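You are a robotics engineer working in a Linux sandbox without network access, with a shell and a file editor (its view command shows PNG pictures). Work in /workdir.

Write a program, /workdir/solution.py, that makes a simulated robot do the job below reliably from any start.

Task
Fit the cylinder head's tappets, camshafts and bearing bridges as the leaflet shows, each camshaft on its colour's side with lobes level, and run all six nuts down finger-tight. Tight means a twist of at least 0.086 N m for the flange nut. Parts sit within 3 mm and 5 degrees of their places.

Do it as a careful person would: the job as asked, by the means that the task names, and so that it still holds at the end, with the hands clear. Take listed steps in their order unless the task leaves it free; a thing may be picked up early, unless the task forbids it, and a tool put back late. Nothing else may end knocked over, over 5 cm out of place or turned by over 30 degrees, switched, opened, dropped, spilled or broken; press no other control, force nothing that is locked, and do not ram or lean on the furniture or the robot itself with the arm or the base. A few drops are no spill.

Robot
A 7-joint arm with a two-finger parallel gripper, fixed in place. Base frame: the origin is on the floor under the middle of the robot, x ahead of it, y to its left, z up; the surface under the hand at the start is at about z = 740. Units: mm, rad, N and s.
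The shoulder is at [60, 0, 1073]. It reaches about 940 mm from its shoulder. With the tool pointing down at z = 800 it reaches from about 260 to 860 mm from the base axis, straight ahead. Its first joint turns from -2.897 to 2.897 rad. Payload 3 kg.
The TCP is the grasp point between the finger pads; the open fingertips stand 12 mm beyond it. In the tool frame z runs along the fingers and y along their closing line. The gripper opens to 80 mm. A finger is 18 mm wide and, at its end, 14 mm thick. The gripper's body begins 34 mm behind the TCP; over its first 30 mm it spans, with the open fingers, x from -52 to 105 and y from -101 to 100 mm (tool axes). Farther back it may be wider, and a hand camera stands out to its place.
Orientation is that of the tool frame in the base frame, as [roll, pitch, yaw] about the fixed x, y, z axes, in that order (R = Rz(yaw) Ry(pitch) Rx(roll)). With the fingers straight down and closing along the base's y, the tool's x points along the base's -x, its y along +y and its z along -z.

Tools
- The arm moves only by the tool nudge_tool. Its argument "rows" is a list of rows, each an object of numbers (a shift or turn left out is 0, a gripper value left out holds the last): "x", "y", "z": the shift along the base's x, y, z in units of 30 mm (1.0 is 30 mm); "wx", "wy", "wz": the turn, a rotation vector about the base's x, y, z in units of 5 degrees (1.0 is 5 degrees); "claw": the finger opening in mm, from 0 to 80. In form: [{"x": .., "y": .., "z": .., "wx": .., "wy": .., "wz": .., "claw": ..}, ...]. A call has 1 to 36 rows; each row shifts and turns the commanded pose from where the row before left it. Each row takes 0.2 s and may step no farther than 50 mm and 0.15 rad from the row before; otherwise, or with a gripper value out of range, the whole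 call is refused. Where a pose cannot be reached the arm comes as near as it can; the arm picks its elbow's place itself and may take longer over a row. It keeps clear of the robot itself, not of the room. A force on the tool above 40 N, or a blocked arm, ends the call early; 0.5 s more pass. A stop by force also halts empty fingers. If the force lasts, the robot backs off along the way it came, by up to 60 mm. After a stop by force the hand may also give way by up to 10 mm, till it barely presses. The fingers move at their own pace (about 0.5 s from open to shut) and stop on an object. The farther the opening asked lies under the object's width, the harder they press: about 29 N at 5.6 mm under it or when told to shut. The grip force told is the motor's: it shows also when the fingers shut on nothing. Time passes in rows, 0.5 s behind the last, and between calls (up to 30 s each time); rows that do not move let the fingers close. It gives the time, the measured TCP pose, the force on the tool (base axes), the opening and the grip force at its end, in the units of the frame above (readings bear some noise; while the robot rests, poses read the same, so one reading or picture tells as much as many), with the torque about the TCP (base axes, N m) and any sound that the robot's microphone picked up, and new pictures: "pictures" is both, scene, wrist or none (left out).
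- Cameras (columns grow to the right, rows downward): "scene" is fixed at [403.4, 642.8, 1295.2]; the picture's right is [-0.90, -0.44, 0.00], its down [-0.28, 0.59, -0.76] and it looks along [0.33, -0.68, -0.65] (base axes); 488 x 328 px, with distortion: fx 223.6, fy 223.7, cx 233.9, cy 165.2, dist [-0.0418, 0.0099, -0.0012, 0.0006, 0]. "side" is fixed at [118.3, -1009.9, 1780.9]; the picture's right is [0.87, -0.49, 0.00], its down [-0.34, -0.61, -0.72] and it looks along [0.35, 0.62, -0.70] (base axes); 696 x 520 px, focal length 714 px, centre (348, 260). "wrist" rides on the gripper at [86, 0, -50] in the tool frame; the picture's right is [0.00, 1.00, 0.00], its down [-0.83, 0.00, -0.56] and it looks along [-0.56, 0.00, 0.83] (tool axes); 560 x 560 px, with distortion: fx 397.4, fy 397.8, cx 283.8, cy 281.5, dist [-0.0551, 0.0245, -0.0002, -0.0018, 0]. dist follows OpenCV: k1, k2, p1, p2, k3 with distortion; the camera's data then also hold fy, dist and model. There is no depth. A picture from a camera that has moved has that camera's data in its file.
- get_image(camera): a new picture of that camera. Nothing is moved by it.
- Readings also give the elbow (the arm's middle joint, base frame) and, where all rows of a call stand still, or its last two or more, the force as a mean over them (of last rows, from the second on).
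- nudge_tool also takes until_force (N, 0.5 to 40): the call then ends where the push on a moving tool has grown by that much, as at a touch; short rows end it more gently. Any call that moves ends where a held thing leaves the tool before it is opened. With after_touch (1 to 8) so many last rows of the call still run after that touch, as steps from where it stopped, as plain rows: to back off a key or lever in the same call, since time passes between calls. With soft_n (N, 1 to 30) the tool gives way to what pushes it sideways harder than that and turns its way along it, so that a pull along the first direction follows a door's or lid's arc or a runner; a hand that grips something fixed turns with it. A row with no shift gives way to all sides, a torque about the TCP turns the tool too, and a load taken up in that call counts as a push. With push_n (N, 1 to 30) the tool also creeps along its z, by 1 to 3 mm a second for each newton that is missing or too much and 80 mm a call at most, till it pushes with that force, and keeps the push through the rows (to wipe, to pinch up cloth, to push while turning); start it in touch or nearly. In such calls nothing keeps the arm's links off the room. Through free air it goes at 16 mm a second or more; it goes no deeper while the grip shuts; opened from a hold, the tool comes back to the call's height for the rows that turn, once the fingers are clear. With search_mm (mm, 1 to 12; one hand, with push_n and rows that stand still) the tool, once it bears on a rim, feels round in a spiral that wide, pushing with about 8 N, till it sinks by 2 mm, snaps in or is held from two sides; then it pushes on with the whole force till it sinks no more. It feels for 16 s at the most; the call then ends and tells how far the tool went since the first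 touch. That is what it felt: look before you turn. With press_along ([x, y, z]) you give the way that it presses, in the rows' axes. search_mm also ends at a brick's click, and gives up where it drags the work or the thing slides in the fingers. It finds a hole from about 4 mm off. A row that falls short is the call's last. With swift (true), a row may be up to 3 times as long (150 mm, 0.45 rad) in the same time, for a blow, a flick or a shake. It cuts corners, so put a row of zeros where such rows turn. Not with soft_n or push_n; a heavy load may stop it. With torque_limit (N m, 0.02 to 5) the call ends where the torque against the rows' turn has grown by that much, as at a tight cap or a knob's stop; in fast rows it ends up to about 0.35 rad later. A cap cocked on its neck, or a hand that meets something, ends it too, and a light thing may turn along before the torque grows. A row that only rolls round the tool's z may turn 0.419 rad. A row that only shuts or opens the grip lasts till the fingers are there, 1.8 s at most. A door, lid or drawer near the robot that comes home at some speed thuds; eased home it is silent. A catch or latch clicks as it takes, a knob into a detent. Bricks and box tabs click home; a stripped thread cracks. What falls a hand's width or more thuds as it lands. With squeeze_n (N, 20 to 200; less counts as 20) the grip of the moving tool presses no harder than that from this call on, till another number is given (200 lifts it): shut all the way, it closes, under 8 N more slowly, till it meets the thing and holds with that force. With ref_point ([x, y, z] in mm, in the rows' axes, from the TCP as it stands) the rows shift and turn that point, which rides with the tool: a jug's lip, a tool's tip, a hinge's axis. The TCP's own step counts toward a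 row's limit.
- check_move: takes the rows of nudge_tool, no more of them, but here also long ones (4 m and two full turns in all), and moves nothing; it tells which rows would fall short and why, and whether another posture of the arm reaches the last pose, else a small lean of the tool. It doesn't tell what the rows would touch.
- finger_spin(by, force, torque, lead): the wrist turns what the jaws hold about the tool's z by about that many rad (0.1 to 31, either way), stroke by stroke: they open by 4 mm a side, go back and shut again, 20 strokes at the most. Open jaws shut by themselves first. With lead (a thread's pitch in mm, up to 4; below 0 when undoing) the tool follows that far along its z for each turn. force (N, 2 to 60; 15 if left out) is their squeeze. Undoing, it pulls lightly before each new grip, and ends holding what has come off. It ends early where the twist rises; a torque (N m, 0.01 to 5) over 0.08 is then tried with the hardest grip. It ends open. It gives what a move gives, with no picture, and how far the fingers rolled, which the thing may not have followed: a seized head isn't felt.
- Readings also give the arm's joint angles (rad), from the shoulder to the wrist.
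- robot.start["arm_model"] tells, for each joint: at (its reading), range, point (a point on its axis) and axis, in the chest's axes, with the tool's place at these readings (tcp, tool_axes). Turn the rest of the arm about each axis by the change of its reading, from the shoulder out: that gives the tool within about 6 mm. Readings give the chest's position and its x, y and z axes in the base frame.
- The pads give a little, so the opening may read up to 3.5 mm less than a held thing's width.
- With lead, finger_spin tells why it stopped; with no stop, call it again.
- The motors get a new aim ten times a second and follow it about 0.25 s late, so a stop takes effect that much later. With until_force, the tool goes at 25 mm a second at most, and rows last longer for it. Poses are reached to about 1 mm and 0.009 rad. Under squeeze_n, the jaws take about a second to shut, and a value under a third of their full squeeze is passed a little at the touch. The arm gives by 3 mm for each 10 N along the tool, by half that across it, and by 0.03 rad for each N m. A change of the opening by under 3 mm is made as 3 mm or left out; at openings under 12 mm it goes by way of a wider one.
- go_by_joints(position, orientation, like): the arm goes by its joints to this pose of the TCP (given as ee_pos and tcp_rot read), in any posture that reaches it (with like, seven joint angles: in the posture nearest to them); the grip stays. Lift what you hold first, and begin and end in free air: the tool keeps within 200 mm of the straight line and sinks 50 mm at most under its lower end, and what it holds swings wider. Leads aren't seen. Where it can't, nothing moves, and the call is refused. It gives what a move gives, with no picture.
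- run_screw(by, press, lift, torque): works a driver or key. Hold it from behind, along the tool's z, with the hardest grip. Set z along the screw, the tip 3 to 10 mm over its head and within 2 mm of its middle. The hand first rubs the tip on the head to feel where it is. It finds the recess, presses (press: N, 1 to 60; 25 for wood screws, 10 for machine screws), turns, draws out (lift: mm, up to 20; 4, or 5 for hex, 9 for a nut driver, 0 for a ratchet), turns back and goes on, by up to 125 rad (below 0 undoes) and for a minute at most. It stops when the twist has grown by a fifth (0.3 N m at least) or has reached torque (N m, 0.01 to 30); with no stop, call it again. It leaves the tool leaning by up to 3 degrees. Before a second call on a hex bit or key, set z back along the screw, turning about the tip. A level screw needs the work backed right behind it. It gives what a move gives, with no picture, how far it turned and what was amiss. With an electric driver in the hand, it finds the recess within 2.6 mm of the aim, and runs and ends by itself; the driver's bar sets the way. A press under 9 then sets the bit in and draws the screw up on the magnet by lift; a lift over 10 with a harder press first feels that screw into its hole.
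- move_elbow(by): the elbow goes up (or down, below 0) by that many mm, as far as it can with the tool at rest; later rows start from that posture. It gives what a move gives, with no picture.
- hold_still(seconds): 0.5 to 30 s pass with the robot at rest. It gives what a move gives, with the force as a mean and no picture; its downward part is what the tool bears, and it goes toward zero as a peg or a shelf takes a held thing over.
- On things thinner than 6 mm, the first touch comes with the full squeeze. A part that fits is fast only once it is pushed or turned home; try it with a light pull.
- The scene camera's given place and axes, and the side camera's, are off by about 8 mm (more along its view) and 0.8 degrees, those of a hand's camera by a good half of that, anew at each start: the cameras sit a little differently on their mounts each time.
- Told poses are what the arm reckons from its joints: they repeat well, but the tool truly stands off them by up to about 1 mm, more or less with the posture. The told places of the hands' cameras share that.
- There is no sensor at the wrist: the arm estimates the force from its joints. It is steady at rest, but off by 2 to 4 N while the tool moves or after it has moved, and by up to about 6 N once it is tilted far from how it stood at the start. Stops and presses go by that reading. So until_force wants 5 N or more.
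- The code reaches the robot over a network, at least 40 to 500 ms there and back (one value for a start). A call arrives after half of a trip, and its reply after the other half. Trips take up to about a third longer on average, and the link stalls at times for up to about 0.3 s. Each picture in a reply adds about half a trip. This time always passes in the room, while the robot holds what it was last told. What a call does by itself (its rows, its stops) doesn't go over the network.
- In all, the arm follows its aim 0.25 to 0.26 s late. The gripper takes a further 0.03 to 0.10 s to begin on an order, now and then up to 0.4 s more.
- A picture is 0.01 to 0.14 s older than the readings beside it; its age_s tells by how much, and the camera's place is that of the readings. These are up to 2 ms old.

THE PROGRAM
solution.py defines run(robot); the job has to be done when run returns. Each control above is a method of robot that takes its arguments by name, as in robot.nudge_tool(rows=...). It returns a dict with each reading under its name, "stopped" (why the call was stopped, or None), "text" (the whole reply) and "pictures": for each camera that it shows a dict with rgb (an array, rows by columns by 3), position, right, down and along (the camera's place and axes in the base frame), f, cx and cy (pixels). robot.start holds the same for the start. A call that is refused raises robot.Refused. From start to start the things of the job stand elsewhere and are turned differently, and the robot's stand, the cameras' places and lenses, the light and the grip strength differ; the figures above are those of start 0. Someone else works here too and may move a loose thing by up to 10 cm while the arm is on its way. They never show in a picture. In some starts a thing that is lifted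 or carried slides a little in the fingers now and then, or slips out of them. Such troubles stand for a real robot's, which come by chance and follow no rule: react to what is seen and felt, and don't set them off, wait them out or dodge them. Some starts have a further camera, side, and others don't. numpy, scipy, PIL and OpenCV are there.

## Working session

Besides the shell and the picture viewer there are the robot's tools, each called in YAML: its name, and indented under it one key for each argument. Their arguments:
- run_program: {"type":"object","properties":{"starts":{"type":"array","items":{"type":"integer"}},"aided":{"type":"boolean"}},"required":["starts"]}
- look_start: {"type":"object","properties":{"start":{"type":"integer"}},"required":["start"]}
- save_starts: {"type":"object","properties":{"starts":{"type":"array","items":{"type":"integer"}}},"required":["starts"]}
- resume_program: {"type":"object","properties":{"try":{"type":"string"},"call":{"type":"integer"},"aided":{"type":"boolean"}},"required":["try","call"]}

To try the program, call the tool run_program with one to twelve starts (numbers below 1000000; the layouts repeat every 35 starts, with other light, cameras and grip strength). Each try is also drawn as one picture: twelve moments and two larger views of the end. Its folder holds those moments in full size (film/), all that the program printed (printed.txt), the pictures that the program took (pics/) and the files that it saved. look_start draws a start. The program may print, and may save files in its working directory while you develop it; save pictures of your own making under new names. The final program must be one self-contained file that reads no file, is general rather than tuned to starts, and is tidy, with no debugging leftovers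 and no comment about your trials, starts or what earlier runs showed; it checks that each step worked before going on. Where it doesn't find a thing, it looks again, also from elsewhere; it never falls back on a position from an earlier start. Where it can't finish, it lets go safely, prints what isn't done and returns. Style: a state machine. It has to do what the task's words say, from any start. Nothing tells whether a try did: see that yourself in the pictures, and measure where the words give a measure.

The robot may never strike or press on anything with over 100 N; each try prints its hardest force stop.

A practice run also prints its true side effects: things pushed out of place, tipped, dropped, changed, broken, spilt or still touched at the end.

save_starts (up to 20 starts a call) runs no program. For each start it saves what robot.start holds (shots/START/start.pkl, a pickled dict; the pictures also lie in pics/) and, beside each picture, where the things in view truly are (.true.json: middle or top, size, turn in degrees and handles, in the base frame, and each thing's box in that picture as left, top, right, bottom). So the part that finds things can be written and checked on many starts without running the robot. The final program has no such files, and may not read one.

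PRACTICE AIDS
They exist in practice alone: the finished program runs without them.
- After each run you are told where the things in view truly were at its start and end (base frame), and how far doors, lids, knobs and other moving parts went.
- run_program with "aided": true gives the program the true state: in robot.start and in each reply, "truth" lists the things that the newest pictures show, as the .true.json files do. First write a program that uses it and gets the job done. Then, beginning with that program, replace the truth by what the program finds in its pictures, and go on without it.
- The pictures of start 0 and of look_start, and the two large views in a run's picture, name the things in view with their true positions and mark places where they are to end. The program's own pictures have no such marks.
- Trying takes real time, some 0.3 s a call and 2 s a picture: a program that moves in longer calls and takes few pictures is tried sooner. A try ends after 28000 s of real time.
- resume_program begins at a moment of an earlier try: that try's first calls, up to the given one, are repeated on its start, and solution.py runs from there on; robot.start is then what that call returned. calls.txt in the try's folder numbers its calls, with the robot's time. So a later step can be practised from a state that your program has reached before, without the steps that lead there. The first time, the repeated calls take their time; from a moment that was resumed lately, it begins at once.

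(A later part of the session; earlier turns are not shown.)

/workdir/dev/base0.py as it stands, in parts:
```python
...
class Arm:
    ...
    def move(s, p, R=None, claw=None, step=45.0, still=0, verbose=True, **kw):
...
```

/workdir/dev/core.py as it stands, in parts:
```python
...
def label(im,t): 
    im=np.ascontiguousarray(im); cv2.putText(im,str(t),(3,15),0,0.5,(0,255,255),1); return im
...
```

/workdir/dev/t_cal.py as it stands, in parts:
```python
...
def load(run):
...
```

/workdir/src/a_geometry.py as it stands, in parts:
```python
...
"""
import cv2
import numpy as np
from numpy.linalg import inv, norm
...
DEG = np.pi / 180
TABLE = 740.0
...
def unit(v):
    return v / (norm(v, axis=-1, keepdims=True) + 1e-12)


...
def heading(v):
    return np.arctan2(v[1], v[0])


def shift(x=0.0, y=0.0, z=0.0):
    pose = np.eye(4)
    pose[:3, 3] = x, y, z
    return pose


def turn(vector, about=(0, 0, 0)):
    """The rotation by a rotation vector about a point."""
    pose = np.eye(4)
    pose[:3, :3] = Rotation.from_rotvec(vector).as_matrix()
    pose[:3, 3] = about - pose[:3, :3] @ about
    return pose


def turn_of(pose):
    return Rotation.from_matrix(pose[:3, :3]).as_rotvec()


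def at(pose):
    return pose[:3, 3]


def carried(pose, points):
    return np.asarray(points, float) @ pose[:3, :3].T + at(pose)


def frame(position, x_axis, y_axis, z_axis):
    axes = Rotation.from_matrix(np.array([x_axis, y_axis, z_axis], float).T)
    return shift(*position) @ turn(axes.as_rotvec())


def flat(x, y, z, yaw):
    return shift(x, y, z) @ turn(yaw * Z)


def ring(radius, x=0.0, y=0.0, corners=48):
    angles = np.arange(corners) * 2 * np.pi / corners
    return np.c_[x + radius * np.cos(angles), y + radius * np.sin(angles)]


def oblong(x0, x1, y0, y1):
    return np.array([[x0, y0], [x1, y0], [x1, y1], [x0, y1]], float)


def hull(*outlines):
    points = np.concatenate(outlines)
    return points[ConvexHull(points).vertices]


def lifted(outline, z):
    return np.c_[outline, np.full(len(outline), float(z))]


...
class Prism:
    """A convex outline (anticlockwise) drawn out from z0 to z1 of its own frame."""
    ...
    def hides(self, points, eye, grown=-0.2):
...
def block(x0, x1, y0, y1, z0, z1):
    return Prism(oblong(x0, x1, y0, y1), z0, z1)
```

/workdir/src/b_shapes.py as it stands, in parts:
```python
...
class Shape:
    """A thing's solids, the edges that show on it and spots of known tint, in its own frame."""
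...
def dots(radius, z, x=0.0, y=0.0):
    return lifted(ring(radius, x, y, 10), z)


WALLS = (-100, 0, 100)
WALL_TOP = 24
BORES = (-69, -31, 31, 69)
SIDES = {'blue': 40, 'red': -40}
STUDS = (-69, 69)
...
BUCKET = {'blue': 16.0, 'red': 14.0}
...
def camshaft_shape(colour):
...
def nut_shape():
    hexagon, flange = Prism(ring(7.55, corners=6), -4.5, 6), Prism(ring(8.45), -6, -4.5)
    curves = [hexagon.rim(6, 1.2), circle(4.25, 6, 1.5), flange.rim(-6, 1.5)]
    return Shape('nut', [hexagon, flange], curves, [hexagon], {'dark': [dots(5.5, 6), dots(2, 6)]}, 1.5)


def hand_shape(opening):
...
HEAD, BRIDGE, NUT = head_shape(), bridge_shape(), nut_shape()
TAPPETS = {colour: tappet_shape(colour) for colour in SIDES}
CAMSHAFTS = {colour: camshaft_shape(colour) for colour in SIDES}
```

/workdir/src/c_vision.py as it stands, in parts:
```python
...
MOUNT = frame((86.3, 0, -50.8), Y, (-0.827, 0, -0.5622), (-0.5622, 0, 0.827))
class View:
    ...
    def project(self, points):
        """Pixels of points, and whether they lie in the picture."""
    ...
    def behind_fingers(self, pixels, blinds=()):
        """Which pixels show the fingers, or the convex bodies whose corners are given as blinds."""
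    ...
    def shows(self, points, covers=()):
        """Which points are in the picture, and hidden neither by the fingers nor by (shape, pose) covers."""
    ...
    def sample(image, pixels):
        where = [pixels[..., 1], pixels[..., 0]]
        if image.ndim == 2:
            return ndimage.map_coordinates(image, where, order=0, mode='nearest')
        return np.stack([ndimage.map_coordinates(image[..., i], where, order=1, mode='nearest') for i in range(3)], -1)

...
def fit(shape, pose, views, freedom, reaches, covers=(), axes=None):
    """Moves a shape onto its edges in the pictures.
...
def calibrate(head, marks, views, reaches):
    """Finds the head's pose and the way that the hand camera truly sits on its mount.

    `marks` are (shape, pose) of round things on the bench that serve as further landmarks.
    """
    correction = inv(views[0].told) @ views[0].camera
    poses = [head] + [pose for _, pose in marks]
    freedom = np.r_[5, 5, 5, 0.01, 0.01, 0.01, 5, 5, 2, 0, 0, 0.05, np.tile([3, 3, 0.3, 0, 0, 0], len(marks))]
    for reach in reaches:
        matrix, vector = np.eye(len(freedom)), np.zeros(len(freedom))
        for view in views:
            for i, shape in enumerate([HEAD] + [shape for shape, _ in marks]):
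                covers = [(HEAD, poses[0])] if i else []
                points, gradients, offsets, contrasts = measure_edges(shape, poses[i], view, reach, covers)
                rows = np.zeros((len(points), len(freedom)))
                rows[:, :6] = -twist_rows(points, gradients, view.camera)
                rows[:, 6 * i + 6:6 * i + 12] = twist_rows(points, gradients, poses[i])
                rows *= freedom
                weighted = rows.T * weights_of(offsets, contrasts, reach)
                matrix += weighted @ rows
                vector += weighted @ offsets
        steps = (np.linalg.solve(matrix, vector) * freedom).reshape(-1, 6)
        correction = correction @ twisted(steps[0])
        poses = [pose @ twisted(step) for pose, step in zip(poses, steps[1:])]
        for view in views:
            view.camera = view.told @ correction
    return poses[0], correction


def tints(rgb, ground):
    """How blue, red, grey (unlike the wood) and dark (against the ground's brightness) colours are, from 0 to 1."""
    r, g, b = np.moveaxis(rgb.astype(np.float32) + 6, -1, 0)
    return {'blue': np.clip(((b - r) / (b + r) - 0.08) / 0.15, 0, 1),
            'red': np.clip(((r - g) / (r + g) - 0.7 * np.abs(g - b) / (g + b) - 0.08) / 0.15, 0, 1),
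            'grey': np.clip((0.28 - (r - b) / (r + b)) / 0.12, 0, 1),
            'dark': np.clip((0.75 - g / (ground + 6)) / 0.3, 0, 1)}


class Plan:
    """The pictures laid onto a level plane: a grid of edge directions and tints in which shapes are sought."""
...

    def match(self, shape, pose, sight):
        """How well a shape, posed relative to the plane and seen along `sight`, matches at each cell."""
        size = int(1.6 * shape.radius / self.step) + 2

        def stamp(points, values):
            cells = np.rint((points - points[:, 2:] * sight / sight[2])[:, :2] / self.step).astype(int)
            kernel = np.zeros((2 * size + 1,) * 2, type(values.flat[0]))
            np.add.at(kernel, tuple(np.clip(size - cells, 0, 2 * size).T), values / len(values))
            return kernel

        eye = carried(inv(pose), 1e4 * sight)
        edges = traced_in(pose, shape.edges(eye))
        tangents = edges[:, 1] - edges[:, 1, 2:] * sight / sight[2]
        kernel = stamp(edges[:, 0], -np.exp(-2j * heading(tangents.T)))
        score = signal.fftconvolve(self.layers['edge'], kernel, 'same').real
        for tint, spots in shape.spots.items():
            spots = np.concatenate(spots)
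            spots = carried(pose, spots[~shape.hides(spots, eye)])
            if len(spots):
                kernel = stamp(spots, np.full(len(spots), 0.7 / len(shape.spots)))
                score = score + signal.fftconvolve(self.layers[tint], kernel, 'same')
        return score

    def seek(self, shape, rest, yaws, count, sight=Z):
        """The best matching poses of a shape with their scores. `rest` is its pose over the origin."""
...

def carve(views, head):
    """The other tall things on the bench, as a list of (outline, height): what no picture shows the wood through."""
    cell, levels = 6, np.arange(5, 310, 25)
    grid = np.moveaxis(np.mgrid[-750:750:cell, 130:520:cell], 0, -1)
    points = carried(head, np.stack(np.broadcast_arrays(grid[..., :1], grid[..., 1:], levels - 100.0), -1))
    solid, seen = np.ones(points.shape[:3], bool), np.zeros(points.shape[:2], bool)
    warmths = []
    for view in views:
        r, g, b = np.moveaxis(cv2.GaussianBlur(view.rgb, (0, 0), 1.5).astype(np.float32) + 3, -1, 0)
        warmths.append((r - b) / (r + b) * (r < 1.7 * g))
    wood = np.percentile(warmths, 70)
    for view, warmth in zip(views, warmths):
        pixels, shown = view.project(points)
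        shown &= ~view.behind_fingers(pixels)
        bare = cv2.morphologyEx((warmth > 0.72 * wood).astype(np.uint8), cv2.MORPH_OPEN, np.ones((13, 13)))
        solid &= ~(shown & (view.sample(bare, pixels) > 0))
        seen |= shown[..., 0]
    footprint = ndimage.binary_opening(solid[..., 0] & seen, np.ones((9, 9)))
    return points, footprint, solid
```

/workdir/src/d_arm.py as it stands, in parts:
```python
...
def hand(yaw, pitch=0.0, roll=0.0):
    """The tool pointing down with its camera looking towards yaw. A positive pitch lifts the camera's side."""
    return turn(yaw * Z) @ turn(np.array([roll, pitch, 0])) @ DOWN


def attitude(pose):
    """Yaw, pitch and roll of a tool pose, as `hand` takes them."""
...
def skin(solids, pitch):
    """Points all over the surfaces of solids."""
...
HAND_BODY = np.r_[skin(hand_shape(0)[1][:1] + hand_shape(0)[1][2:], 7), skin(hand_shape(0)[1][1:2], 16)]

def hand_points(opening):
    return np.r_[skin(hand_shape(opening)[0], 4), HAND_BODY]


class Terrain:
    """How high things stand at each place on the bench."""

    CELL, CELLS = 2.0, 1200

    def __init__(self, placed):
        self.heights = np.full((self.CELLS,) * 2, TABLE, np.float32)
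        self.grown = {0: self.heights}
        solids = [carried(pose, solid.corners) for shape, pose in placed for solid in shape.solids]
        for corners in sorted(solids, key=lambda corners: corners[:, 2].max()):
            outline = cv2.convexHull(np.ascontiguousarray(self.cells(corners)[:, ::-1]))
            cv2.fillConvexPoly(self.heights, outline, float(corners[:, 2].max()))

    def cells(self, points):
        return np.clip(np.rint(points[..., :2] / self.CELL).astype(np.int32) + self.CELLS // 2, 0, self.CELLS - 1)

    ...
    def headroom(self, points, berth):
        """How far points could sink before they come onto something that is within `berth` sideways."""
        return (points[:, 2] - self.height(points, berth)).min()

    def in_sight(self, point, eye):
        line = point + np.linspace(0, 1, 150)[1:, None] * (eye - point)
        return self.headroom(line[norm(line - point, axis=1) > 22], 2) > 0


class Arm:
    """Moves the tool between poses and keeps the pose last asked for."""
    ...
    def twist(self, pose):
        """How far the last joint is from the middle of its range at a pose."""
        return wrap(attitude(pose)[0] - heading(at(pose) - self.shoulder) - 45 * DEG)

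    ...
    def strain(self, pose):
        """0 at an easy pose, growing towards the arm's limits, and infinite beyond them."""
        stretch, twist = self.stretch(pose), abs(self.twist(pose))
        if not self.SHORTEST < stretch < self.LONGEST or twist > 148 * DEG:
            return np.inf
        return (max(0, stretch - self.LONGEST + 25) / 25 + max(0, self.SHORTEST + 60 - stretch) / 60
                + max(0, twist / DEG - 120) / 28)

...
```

View /workdir/pics/a.png

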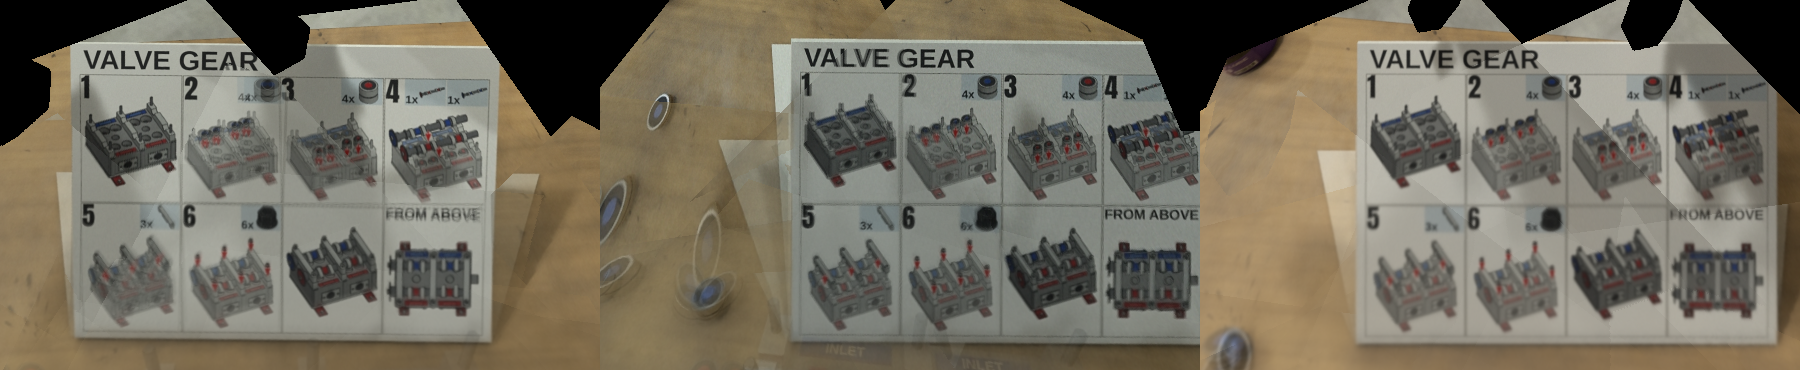

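```bash
cd /workdir; python3 - <<'E'
s=open('src/c_vision.py').read()
a=s.index('def carve(')
s=s[:a]+'''def other_things(views, head):
    """The leaflet and whatever else stands behind the head, as solids in the head's frame: where no wood shows."""
    grid = np.moveaxis(np.mgrid[-750:750:6, 120:520:6], 0, -1).astype(float)
    points = carried(head, np.concatenate([grid, np.full_like(grid[..., :1], -98)], -1))
    warmths = []
    for view in views:
        r, g, b = np.moveaxis(cv2.GaussianBlur(view.rgb, (0, 0), 1.5).astype(np.float32) + 3, -1, 0)
        warmths.append((r - b) / (r + b) * (r < 1.7 * g))
    wood = np.percentile(warmths, 70)
    seen, bare = np.zeros((2,) + grid.shape[:2], bool)
    for view, warmth in zip(views, warmths):
        pixels, shown = view.project(points)
        shown &= ~view.behind_fingers(pixels, [carried(head, HEAD_BULK)])
        wooden = cv2.morphologyEx((warmth > 0.75 * wood).astype(np.uint8), cv2.MORPH_OPEN, np.ones((13, 13)))
        bare |= shown & (view.sample(wooden, pixels) > 0)
        seen |= shown
    labels, count = ndimage.label(ndimage.binary_opening(seen & ~bare, np.ones((9, 9))))
    solids = []
    for mask in (labels == label for label in range(1, count + 1)):
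        front = np.array([grid[i, mask[i].argmax()] for i in np.flatnonzero(mask.any(1))])
        if np.ptp(front[:, 0]) < 250 or np.median(front[:, 1]) > 380:
            solids.append(Prism(hull(grid[mask]), -100, 40))
            continue
        gap = len(front) // 3
        slope = np.median((front[gap:, 1] - front[:-gap, 1]) / (front[gap:, 0] - front[:-gap, 0]))
        foot = flat(0, np.median(front[:, 1] - slope * front[:, 0]) - 9, -100, np.arctan(slope))
        along = carried(inv(foot), lifted(front, -100))
        along = along[np.abs(along[:, 1]) < 30, 0]
        solids += [Prism(oblong(along.min() - 8, along.max() + 8, height * np.tan(30 * DEG), 260), 0, height + 18, foot)
                   for height in range(0, 270, 18)]
    return solids


'''
s=s.replace('''            'dark': np.clip(''','''            'wood': np.clip(((r - b) / (r + b) - 0.12) / 0.1, 0, 1),
            'dark': np.clip(''').replace("How blue, red, grey (unlike the wood) and dark (against the ground's brightness) colours are, from 0 to 1.","How far colours are blue, red, grey, wooden and dark against the ground's brightness, from 0 to 1.")
s=s.replace('''        matrix, vector = np.eye(len(freedom)), np.zeros(len(freedom))
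''','''        matrix, vector = np.eye(len(freedom)), np.zeros(len(freedom))
        vector[:6] = -np.r_[at(correction), turn_of(correction)] / freedom[:6]
''')
s=s.replace("size = int(1.6 * shape.radius / self.step) + 2","size = int((shape.radius + 12) * 1.5 / self.step)")
open('src/c_vision.py','w').write(s)

s=open('src/b_shapes.py').read()
s=s.replace('''    return Shape('nut', [hexagon, flange], curves, [hexagon], {'dark': [dots(5.5, 6), dots(2, 6)]}, 1.5)''','''    spots = {'dark': [dots(5.5, 6), dots(2, 6)], 'wood': [dots(15, -6)]}
    return Shape('nut', [hexagon, flange], curves, [hexagon], spots, 1.5)''')
s=s.replace('''CAMSHAFTS = {colour''','''HEAD_BULK = block(-110, 110, -88, 88, -100, WALL_TOP + 2).corners
RACK = [block(-114, 112, -26, 26, -42, -30)] + [block(x - 8, x + 8, -26, 26, -42, 0) for x in (-101, 100)]
CAMSHAFTS = {colour''')
s=s.replace('''HEAD_BULK = block(-110, 110, -88, 88, -100, WALL_TOP + 2).corners
RACK = [block(-114, 112, -26, 26, -42, -30)] + [block(x - 8, x + 8, -26, 26, -42, 0) for x in (-101, 100)]
CAMSHAFTS = {colour: camshaft_shape(colour) for colour in SIDES}
''','''CAMSHAFTS = {colour: camshaft_shape(colour) for colour in SIDES}
HEAD_BULK = block(-110, 110, -88, 88, -100, WALL_TOP + 2).corners
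RACK = [block(-114, 112, -26, 26, -42, -30)] + [block(x - 8, x + 8, -26, 26, -42, -1) for x in (-101, 100)]
''')
open('src/b_shapes.py','w').write(s)

s=open('src/d_arm.py').read()
a=s.index('    def __init__(self, placed):'); b=s.index('    def cells(self')
s=s[:a]+'''    def __init__(self, bodies):
        """`bodies` are the corners of convex bodies."""
        self.heights = np.full((self.CELLS,) * 2, TABLE, np.float32)
        self.grown = {0: self.heights}
        layers = []
        for corners in bodies:
            levels = np.linspace(corners[:, 2].mean(), corners[:, 2].max(), 6)
            layers += [(top, corners[corners[:, 2] >= bottom]) for bottom, top in zip([0, *levels[1:-1]], levels[1:])]
        for top, corners in sorted(layers, key=lambda layer: layer[0]):
            outline = cv2.convexHull(np.ascontiguousarray(self.cells(corners)[:, ::-1]))
            cv2.fillConvexPoly(self.heights, outline, float(top))

'''+s[b:]
s=s.replace('''def hand_points(opening):
    return np.r_[skin(hand_shape(opening)[0], 4), HAND_BODY]
''','''@cache
def hand_points(opening):
    return np.r_[skin(hand_shape(opening)[0], 4), HAND_BODY]


def corners_of(solids, pose):
    return [carried(pose, solid.corners) for solid in solids]
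''')
open('src/d_arm.py','w').write(s)
s=open('src/a_geometry.py').read()
s=s.replace('import cv2\n','from dataclasses import dataclass, field\nfrom functools import cache\n\nimport cv2\n')
open('src/a_geometry.py','w').write(s)
E
cat > src/e_kinds.py <<'E'
# ---------------------------------------------------------------- how each kind of part is handled

@dataclass(eq=False)
class Grasp:
    """The tool's pose in a part's frame. Some grasps only do to set the part aside, or only to drag it."""
    tool: np.ndarray
    cost: float
    use: str = 'fit'


@dataclass(eq=False)
class Kind:
    shape: Shape
    rest: float          # height of its origin over the bench as it is laid out
    face: float          # height over its origin of the plane in which it is sought
    width: float         # between the fingers
    play: float          # how much wider the fingers open to take it
    turns: np.ndarray    # yaws that map it onto itself
    yaws: np.ndarray     # yaws at which it is sought
    step: float          # cell size at which it is sought
    score: float         # the least match that counts
    peek: float          # height over the grasp from which it is measured
    entry: float         # height over its seat at which it begins to engage
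    drop: float          # height over its seat from which it may be let go
    grasps: list

    @property
    def name(self):
        return self.shape.name


def lean_cost(degrees):
    return abs(degrees) / 12 + (degrees / 25) ** 2


def tappet_kind(colour):
    grasps = [Grasp(shift(z=13) @ hand(0, pitch * DEG), lean_cost(pitch)) for pitch in (0, 10, -10, 19, -19, 27, -27, 35, 45)]
    return Kind(TAPPETS[colour], rest=13, face=13, width=2 * BUCKET[colour], play=12, turns=np.arange(0, 360, 15) * DEG,
                yaws=np.zeros(1), step=1.5, score=1.05, peek=45, entry=18, drop=9, grasps=grasps)


def camshaft_kind(colour):
    grasps = [Grasp(shift(x=-47.3) @ hand(np.pi, 0, roll * DEG), lean_cost(roll)) for roll in (0, 6, -6, 12, -12, 18, -18)]
    return Kind(CAMSHAFTS[colour], rest=41.7, face=2, width=22, play=16, turns=np.zeros(1),
                yaws=np.arange(0, 360, 4) * DEG, step=2, score=0.55, peek=75, entry=16, drop=0, grasps=grasps)


def bridge_kind():
    grasps = [Grasp(shift(0, y, 7) @ hand(np.pi / 2, pitch * DEG), lean_cost(pitch) + abs(y) / 15,
                    'fit' if abs(y) < 35 else 'drag')
              for y in (0, -15, 15, -30, -50, -62, -72) for pitch in (0, 12, -12, -22, 24, 36, 44)]
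    return Kind(BRIDGE, rest=11, face=11, width=18, play=14, turns=np.array([0, np.pi]),
                yaws=np.arange(0, 180, 3) * DEG, step=2, score=1.1, peek=50, entry=31.5, drop=0, grasps=grasps)


def nut_kind():
    grasps = [Grasp(shift(z=8.5) @ hand(0, pitch * DEG) @ shift(z=-0.06 * abs(pitch)), lean_cost(pitch),
                    'aside' if pitch else 'fit') for pitch in (0, 12, -12, 24, -22, 35, 44)]
    return Kind(NUT, rest=6, face=4, width=13, play=12, turns=np.arange(0, 360, 60) * DEG,
                yaws=np.arange(0, 60, 12) * DEG, step=1.2, score=1.0, peek=40, entry=9.5, drop=7, grasps=grasps)


TAPPET_KINDS = {colour: tappet_kind(colour) for colour in SIDES}
CAMSHAFT_KINDS = {colour: camshaft_kind(colour) for colour in SIDES}
BRIDGE_KIND, NUT_KIND = bridge_kind(), nut_kind()
KINDS = [*CAMSHAFT_KINDS.values(), BRIDGE_KIND, *TAPPET_KINDS.values(), NUT_KIND]


@dataclass(eq=False)
class Part:
    """A loose part where it was last seen."""
    kind: Kind
    pose: np.ndarray
    score: float = 0.0
    misses: int = 0


@dataclass(eq=False)
class Seat:
    """Where a part belongs, in the head's frame, and in which step of the leaflet."""
    step: int
    kind: Kind
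    pose: np.ndarray
    filled: bool = False


def leaflet_seats():
    seats = [Seat(step, TAPPET_KINDS[colour], shift(x, SIDES[colour], -5))
             for step, colour in ((2, 'blue'), (3, 'red')) for x in BORES]
    seats += [Seat(4, CAMSHAFT_KINDS[colour], shift(0, y, WALL_TOP)) for colour, y in SIDES.items()]
    seats += [Seat(5, BRIDGE_KIND, shift(x, 0, WALL_TOP + 11)) for x in WALLS]
    return seats + [Seat(6, NUT_KIND, shift(x, y, WALL_TOP + 28)) for x in (0, -100, 100) for y in STUDS]


@dataclass(eq=False)
class Move:
    """A part's way from where it lies to its seat, or to a better place on the bench if there is no seat."""
    cost: float
    part: Part
    grasp: Grasp
    pick: np.ndarray     # the tool's pose at the grasp
    goal: np.ndarray     # the part's pose at the end
    seat: Seat = None
    held: np.ndarray = field(init=False)    # the part's pose in the tool's frame

    def __post_init__(self):
        self.held = inv(self.grasp.tool)


E
cat > src/f_bench.py <<'E'
# ---------------------------------------------------------------- what is known of the bench, and planning on it

class Bench:
    """The head, the parts and the other things as they were last seen."""

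    def __init__(self, arm, head):
        self.arm, self.head = arm, head
        self.seats = leaflet_seats()
        self.loose, self.others = [], []

    @property
    def level(self):
        return at(self.head)[2] - 100

    def wanted(self, kind):
        return sum(seat.kind is kind and not seat.filled for seat in self.seats)

    def fitted(self, but=None):
        """The head with what is in it, as (shape, pose) pairs."""
        return [(HEAD, self.head)] + [(seat.kind.shape, self.head @ seat.pose)
                                      for seat in self.seats if seat.filled and seat is not but]

    def terrain(self, but=None):
        placed = self.fitted() + [(part.kind.shape, part.pose) for part in self.loose if part is not but]
        return Terrain(self.others + [body for shape, pose in placed for body in corners_of(shape.solids, pose)])

    def update(self, views, centre, half):
        """Replaces what was known of the loose parts in a square by what the pictures show there."""
        blinds = [carried(self.head, HEAD_BULK)]
        found, gone = [], []
        fixed = Terrain([body for body in self.others if body[:, 2].max() > self.level + 60] + blinds)
        for kind in (kind for kind in KINDS if self.wanted(kind)):
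            plan = Plan(views, (*centre[:2], self.level + kind.rest + kind.face), half, kind.step, blinds)
            gone += [part for part in self.loose if part.kind is kind and plan.covers(at(part.pose), kind.shape.radius / 2)]
            for score, pose in plan.seek(kind.shape, shift(z=self.level + kind.rest), kind.yaws, self.wanted(kind) + 4):
                if score > kind.score and fixed.height(at(pose)) < self.level + 5:
                    freedom = [3, 3, 0, 0, 0, 0.05 * (len(kind.yaws) > 1)]
                    found.append(Part(kind, fit(kind.shape, pose, views, freedom, [4, 3, 2, 2], self.fitted())[0], score))
        self.loose = [part for part in self.loose if part not in gone]
        for part in sorted(found, key=lambda part: -part.score - part.kind.shape.radius / 60):
            if not any(overlap(part, other) for other in self.loose):
                self.loose.append(part)

    def effort(self, tool, terrain, opening):
        """What speaks against a tool pose: the arm's strain and the nearness of things. Infinite if it won't do."""
        cost = self.arm.strain(tool)
        if cost == np.inf:
            return cost
        points = carried(tool, hand_points(opening))
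        for berth, fine in ((12, 0), (6, 0.6), (4, 1.5), (2, 2.5)):
            if terrain.headroom(points, berth) > 0.5:
                return cost + fine
        return np.inf

    def best_turn(self, kind, pose, grasp, terrain, opening, near):
        """The best of a part's like poses to hold it at with a grasp: (cost, pose)."""
        options = []
        for angle in kind.turns:
            turned = pose @ turn(angle * Z)
            tool = turned @ grasp.tool
            swing = abs(self.arm.twist(tool) - self.arm.twist(near))
            options.append((self.effort(tool, terrain, opening) + 0.2 * swing, angle, turned))
        cost, _, turned = min(options, key=lambda option: option[:2])
        return cost, turned

    def picks(self, part, grasps):
        """The ways to take a part as (cost, grasp, tool pose), best first."""
        terrain, kind, picks = self.terrain(but=part), part.kind, []
        for grasp in grasps:
            cost, turned = self.best_turn(kind, part.pose, grasp, terrain, kind.width + kind.play, self.arm.aim)
            if cost < np.inf:
                picks.append((cost + grasp.cost + 2 * part.misses, grasp, turned @ grasp.tool))
        return sorted(picks, key=lambda pick: pick[0])

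    def moves_to_seats(self, part, seats):
        terrain, kind, moves = self.terrain(but=part), part.kind, []
        for cost, grasp, pick in self.picks(part, [grasp for grasp in kind.grasps if grasp.use == 'fit']):
            for order, seat in enumerate(seat for seat in seats if seat.kind is kind):
                raised = shift(z=kind.drop) @ self.head @ seat.pose
                effort, goal = self.best_turn(kind, raised, grasp, terrain, kind.width + 7, pick)
                if effort < np.inf:
                    moves.append(Move(cost + effort + 0.1 * order, part, grasp, pick, shift(z=-kind.drop) @ goal, seat))
            if moves and min(move.cost for move in moves) < cost + 1:
                break
        return moves

    def clearings(self, near):
        """Places on the bench, nearest first."""
        spots = carried(self.head, [(x, y, -100) for x in range(-420, 421, 35) for y in range(-160, 101, 35)])
        return spots[np.argsort(norm(spots - near, axis=1))]

    def easy_at(self, kind, pose, terrain):
        """Whether a part could lie at a pose, and be taken from there upright."""
        room = terrain.height(carried(pose, skin(kind.shape.solids, 8)), 12).max() < TABLE + 1
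        return room and self.best_turn(kind, pose, kind.grasps[0], terrain, kind.width + kind.play, self.arm.aim)[0] < 1.6

    def set_aside(self, part, grasp, pick):
        """The part's pose at the nearest clear place where it can be put down with this grasp, or None."""
        terrain, kind = self.terrain(but=part), part.kind
        for spot in self.clearings(at(part.pose)):
            pose = flat(*spot[:2], self.level + kind.rest, heading(part.pose[:, 0]))
            if self.easy_at(kind, pose, terrain):
                effort, goal = self.best_turn(kind, pose, grasp, terrain, kind.width + 7, pick)
                if effort < 2:
                    return goal
        return None

    def dragged(self, part, grasp, pick):
        """The part's pose after it is drawn along the bench till it can be taken by its middle, or None."""
        terrain, kind = self.terrain(but=part), part.kind
        outwards = unit((at(pick) - at(part.pose)) * [1, 1, 0])
        body = carried(part.pose, skin(kind.shape.solids, 8))
        for slant in (0, 25, -25, 50, -50, 80, -80):
            way = carried(turn(slant * DEG * Z), outwards)
            for length in range(10, 130, 10):
                step = shift(*way * length)
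                if (terrain.height(body + way * length, 2).max() > TABLE + 1
                        or self.effort(step @ pick, terrain, kind.width + 7) == np.inf):
                    break
                if self.best_turn(kind, step @ part.pose, kind.grasps[0], terrain, kind.width + kind.play, pick)[0] < 1.6:
                    return step @ pick @ inv(grasp.tool)
        return None

    def moves_aside(self, part):
        for cost, grasp, pick in sorted(self.picks(part, part.kind.grasps), key=lambda pick: pick[1].use == 'drag'):
            goal = (self.dragged if grasp.use == 'drag' else self.set_aside)(part, grasp, pick)
            if goal is not None:
                return [Move(cost + 5, part, grasp, pick, goal)]
        return []

    def best_move(self, parts, seats):
        """The easiest move that brings one of the parts to a seat, or else nearer to that; None if there is none."""
        moves = [move for part in parts for move in self.moves_to_seats(part, seats)]
        if not moves or min(move.cost for move in moves) > 8:
            moves += [move for part in parts for move in self.moves_aside(part)]
        return min(moves, key=lambda move: move.cost, default=None)

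    def viewpoints(self, target, distance, pitches, lowest=0.0, aside=0.0, earlier=()):
        """Tool poses from which the hand camera sees a target, best first, and unlike the `earlier` eyes."""
        terrain, options = self.terrain(), []
        for yaw in np.arange(0, 360, 15) * DEG:
            for order, pitch in enumerate(pitches):
                camera = hand(yaw, pitch * DEG) @ MOUNT
                eye = target + aside * camera[:3, 0] - distance * unit(camera[:3, 2] - 0.07 * camera[:3, 1])
                tool = shift(*(eye - at(camera))) @ hand(yaw, pitch * DEG)
                points = carried(tool, hand_points(80))
                if terrain.headroom(points, 14) > 15 and points[:, 2].min() > lowest:
                    cost = (self.arm.strain(tool) + 0.4 * order + 0.3 * abs(self.arm.twist(tool) - self.arm.twist(self.arm.aim))
                            + 3 * (not terrain.in_sight(target, eye))
                            + sum(max(0, 3 - 5 * norm(eye - other) / distance) for other in earlier))
                    options.append((cost, len(options), tool))
        return [tool for cost, _, tool in sorted(options) if cost < np.inf]


def overlap(part, other):
    """Whether two parts would take the same place."""
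    def within(a, b):
        below = carried(inv(b.pose), (at(a.pose) - 100 * Z)[None])
        return b.kind.shape.hides(below, carried(inv(b.pose), at(a.pose) + 200 * Z), 5)[0]

    return within(part, other) or within(other, part)


E
python3 - <<'E'
s=open('/workdir/src/c_vision.py').read()
s=s.replace('''    def match(self, shape, pose, sight):''','''    def covers(self, point, radius):
        """Whether the pictures show all the plane round a point."""
        cells = np.rint((point[:2] + ring(radius, corners=8) - self.origin) / self.step).astype(int)
        return bool(np.all((cells >= 0) & (cells < len(self.seen))) and self.seen[tuple(cells.T)].all())

    def match(self, shape, pose, sight):''')
open('/workdir/src/c_vision.py','w').write(s)
E
cat > dev/t_plan.py <<'E'
from core import *
H,TR=pickle.load(open('dev/lay.pkl','rb'))
class R: pass
def build(s):
    r=R(); r.start=pickle.load(open(f'shots/{s}/start.pkl','rb')); arm=Arm(r)
    yaw=heading(H[s][:,0]); loc=carried(turn(-yaw*Z),at(H[s])); loc[:2]=np.round(loc[:2]/25)*25; loc[2]=840; head=flat(*carried(turn(yaw*Z),loc),yaw)
    b=Bench(arm,head)
    for t in TR[s]:
        n=t['name']; k=TAPPET_KINDS['blue' if 'wide' in n else 'red'] if 'tappet' in n else CAMSHAFT_KINDS[n.split()[0]] if 'cam' in n else BRIDGE_KIND if 'bridge' in n else NUT_KIND
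        p=flat(*t['centre'][:2],740+k.rest,t['yaw']*DEG)@shift(12 if 'cam' in n else 0); b.loose.append(Part(k,p))
        if 'cam' in n: b.others+=corners_of(RACK,p)
    return b
if __name__=='__main__':
  for s in map(int,sys.argv[1:]):
    b=build(s); out=[]; t=time.time()
    for it in range(40):
        op=[x for x in b.seats if not x.filled]
        if not op: break
        seats=[x for x in op if x.step==op[0].step]; parts=[p for p in b.loose if any(p.kind is x.kind for x in seats)]
        m=b.best_move(parts,seats) if parts else None
        if m is None:
            if parts: out.append(f'STUCK {parts[0].kind.name} {[carried(inv(b.head),at(p.pose))[:2].round() for p in parts]}')
            for x in seats: x.filled=True
            b.loose=[p for p in b.loose if p not in parts]; continue
        a=np.array(attitude(m.pick))/DEG
        if m.cost>4 or not m.seat: out.append(f"{m.part.kind.name}{carried(inv(b.head),at(m.part.pose))[:2].round()} c{m.cost:.1f} p{a[1]:.0f} r{a[2]:.0f} y{at(m.grasp.tool)[1]:.0f} "+('' if m.seat else 'ASIDE '+m.grasp.use))
        if m.seat: m.seat.filled=True; b.loose.remove(m.part)
        else: m.part.pose=m.goal
        b.arm.aim=m.goal@m.grasp.tool
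    print(s,round(time.time()-t),'; '.join(out),flush=True)
E
(python3 dev/t_plan.py $(seq 0 17) > /tmp/p1 2>&1 &  python3 dev/t_plan.py $(seq 18 34) > /tmp/p2 2>&1; wait); cat /tmp/p1 /tmp/p2
```

```text
Still running in the background as job /tmp/bash_jobs.1000/964901bd2e11 (pid 2554).
```

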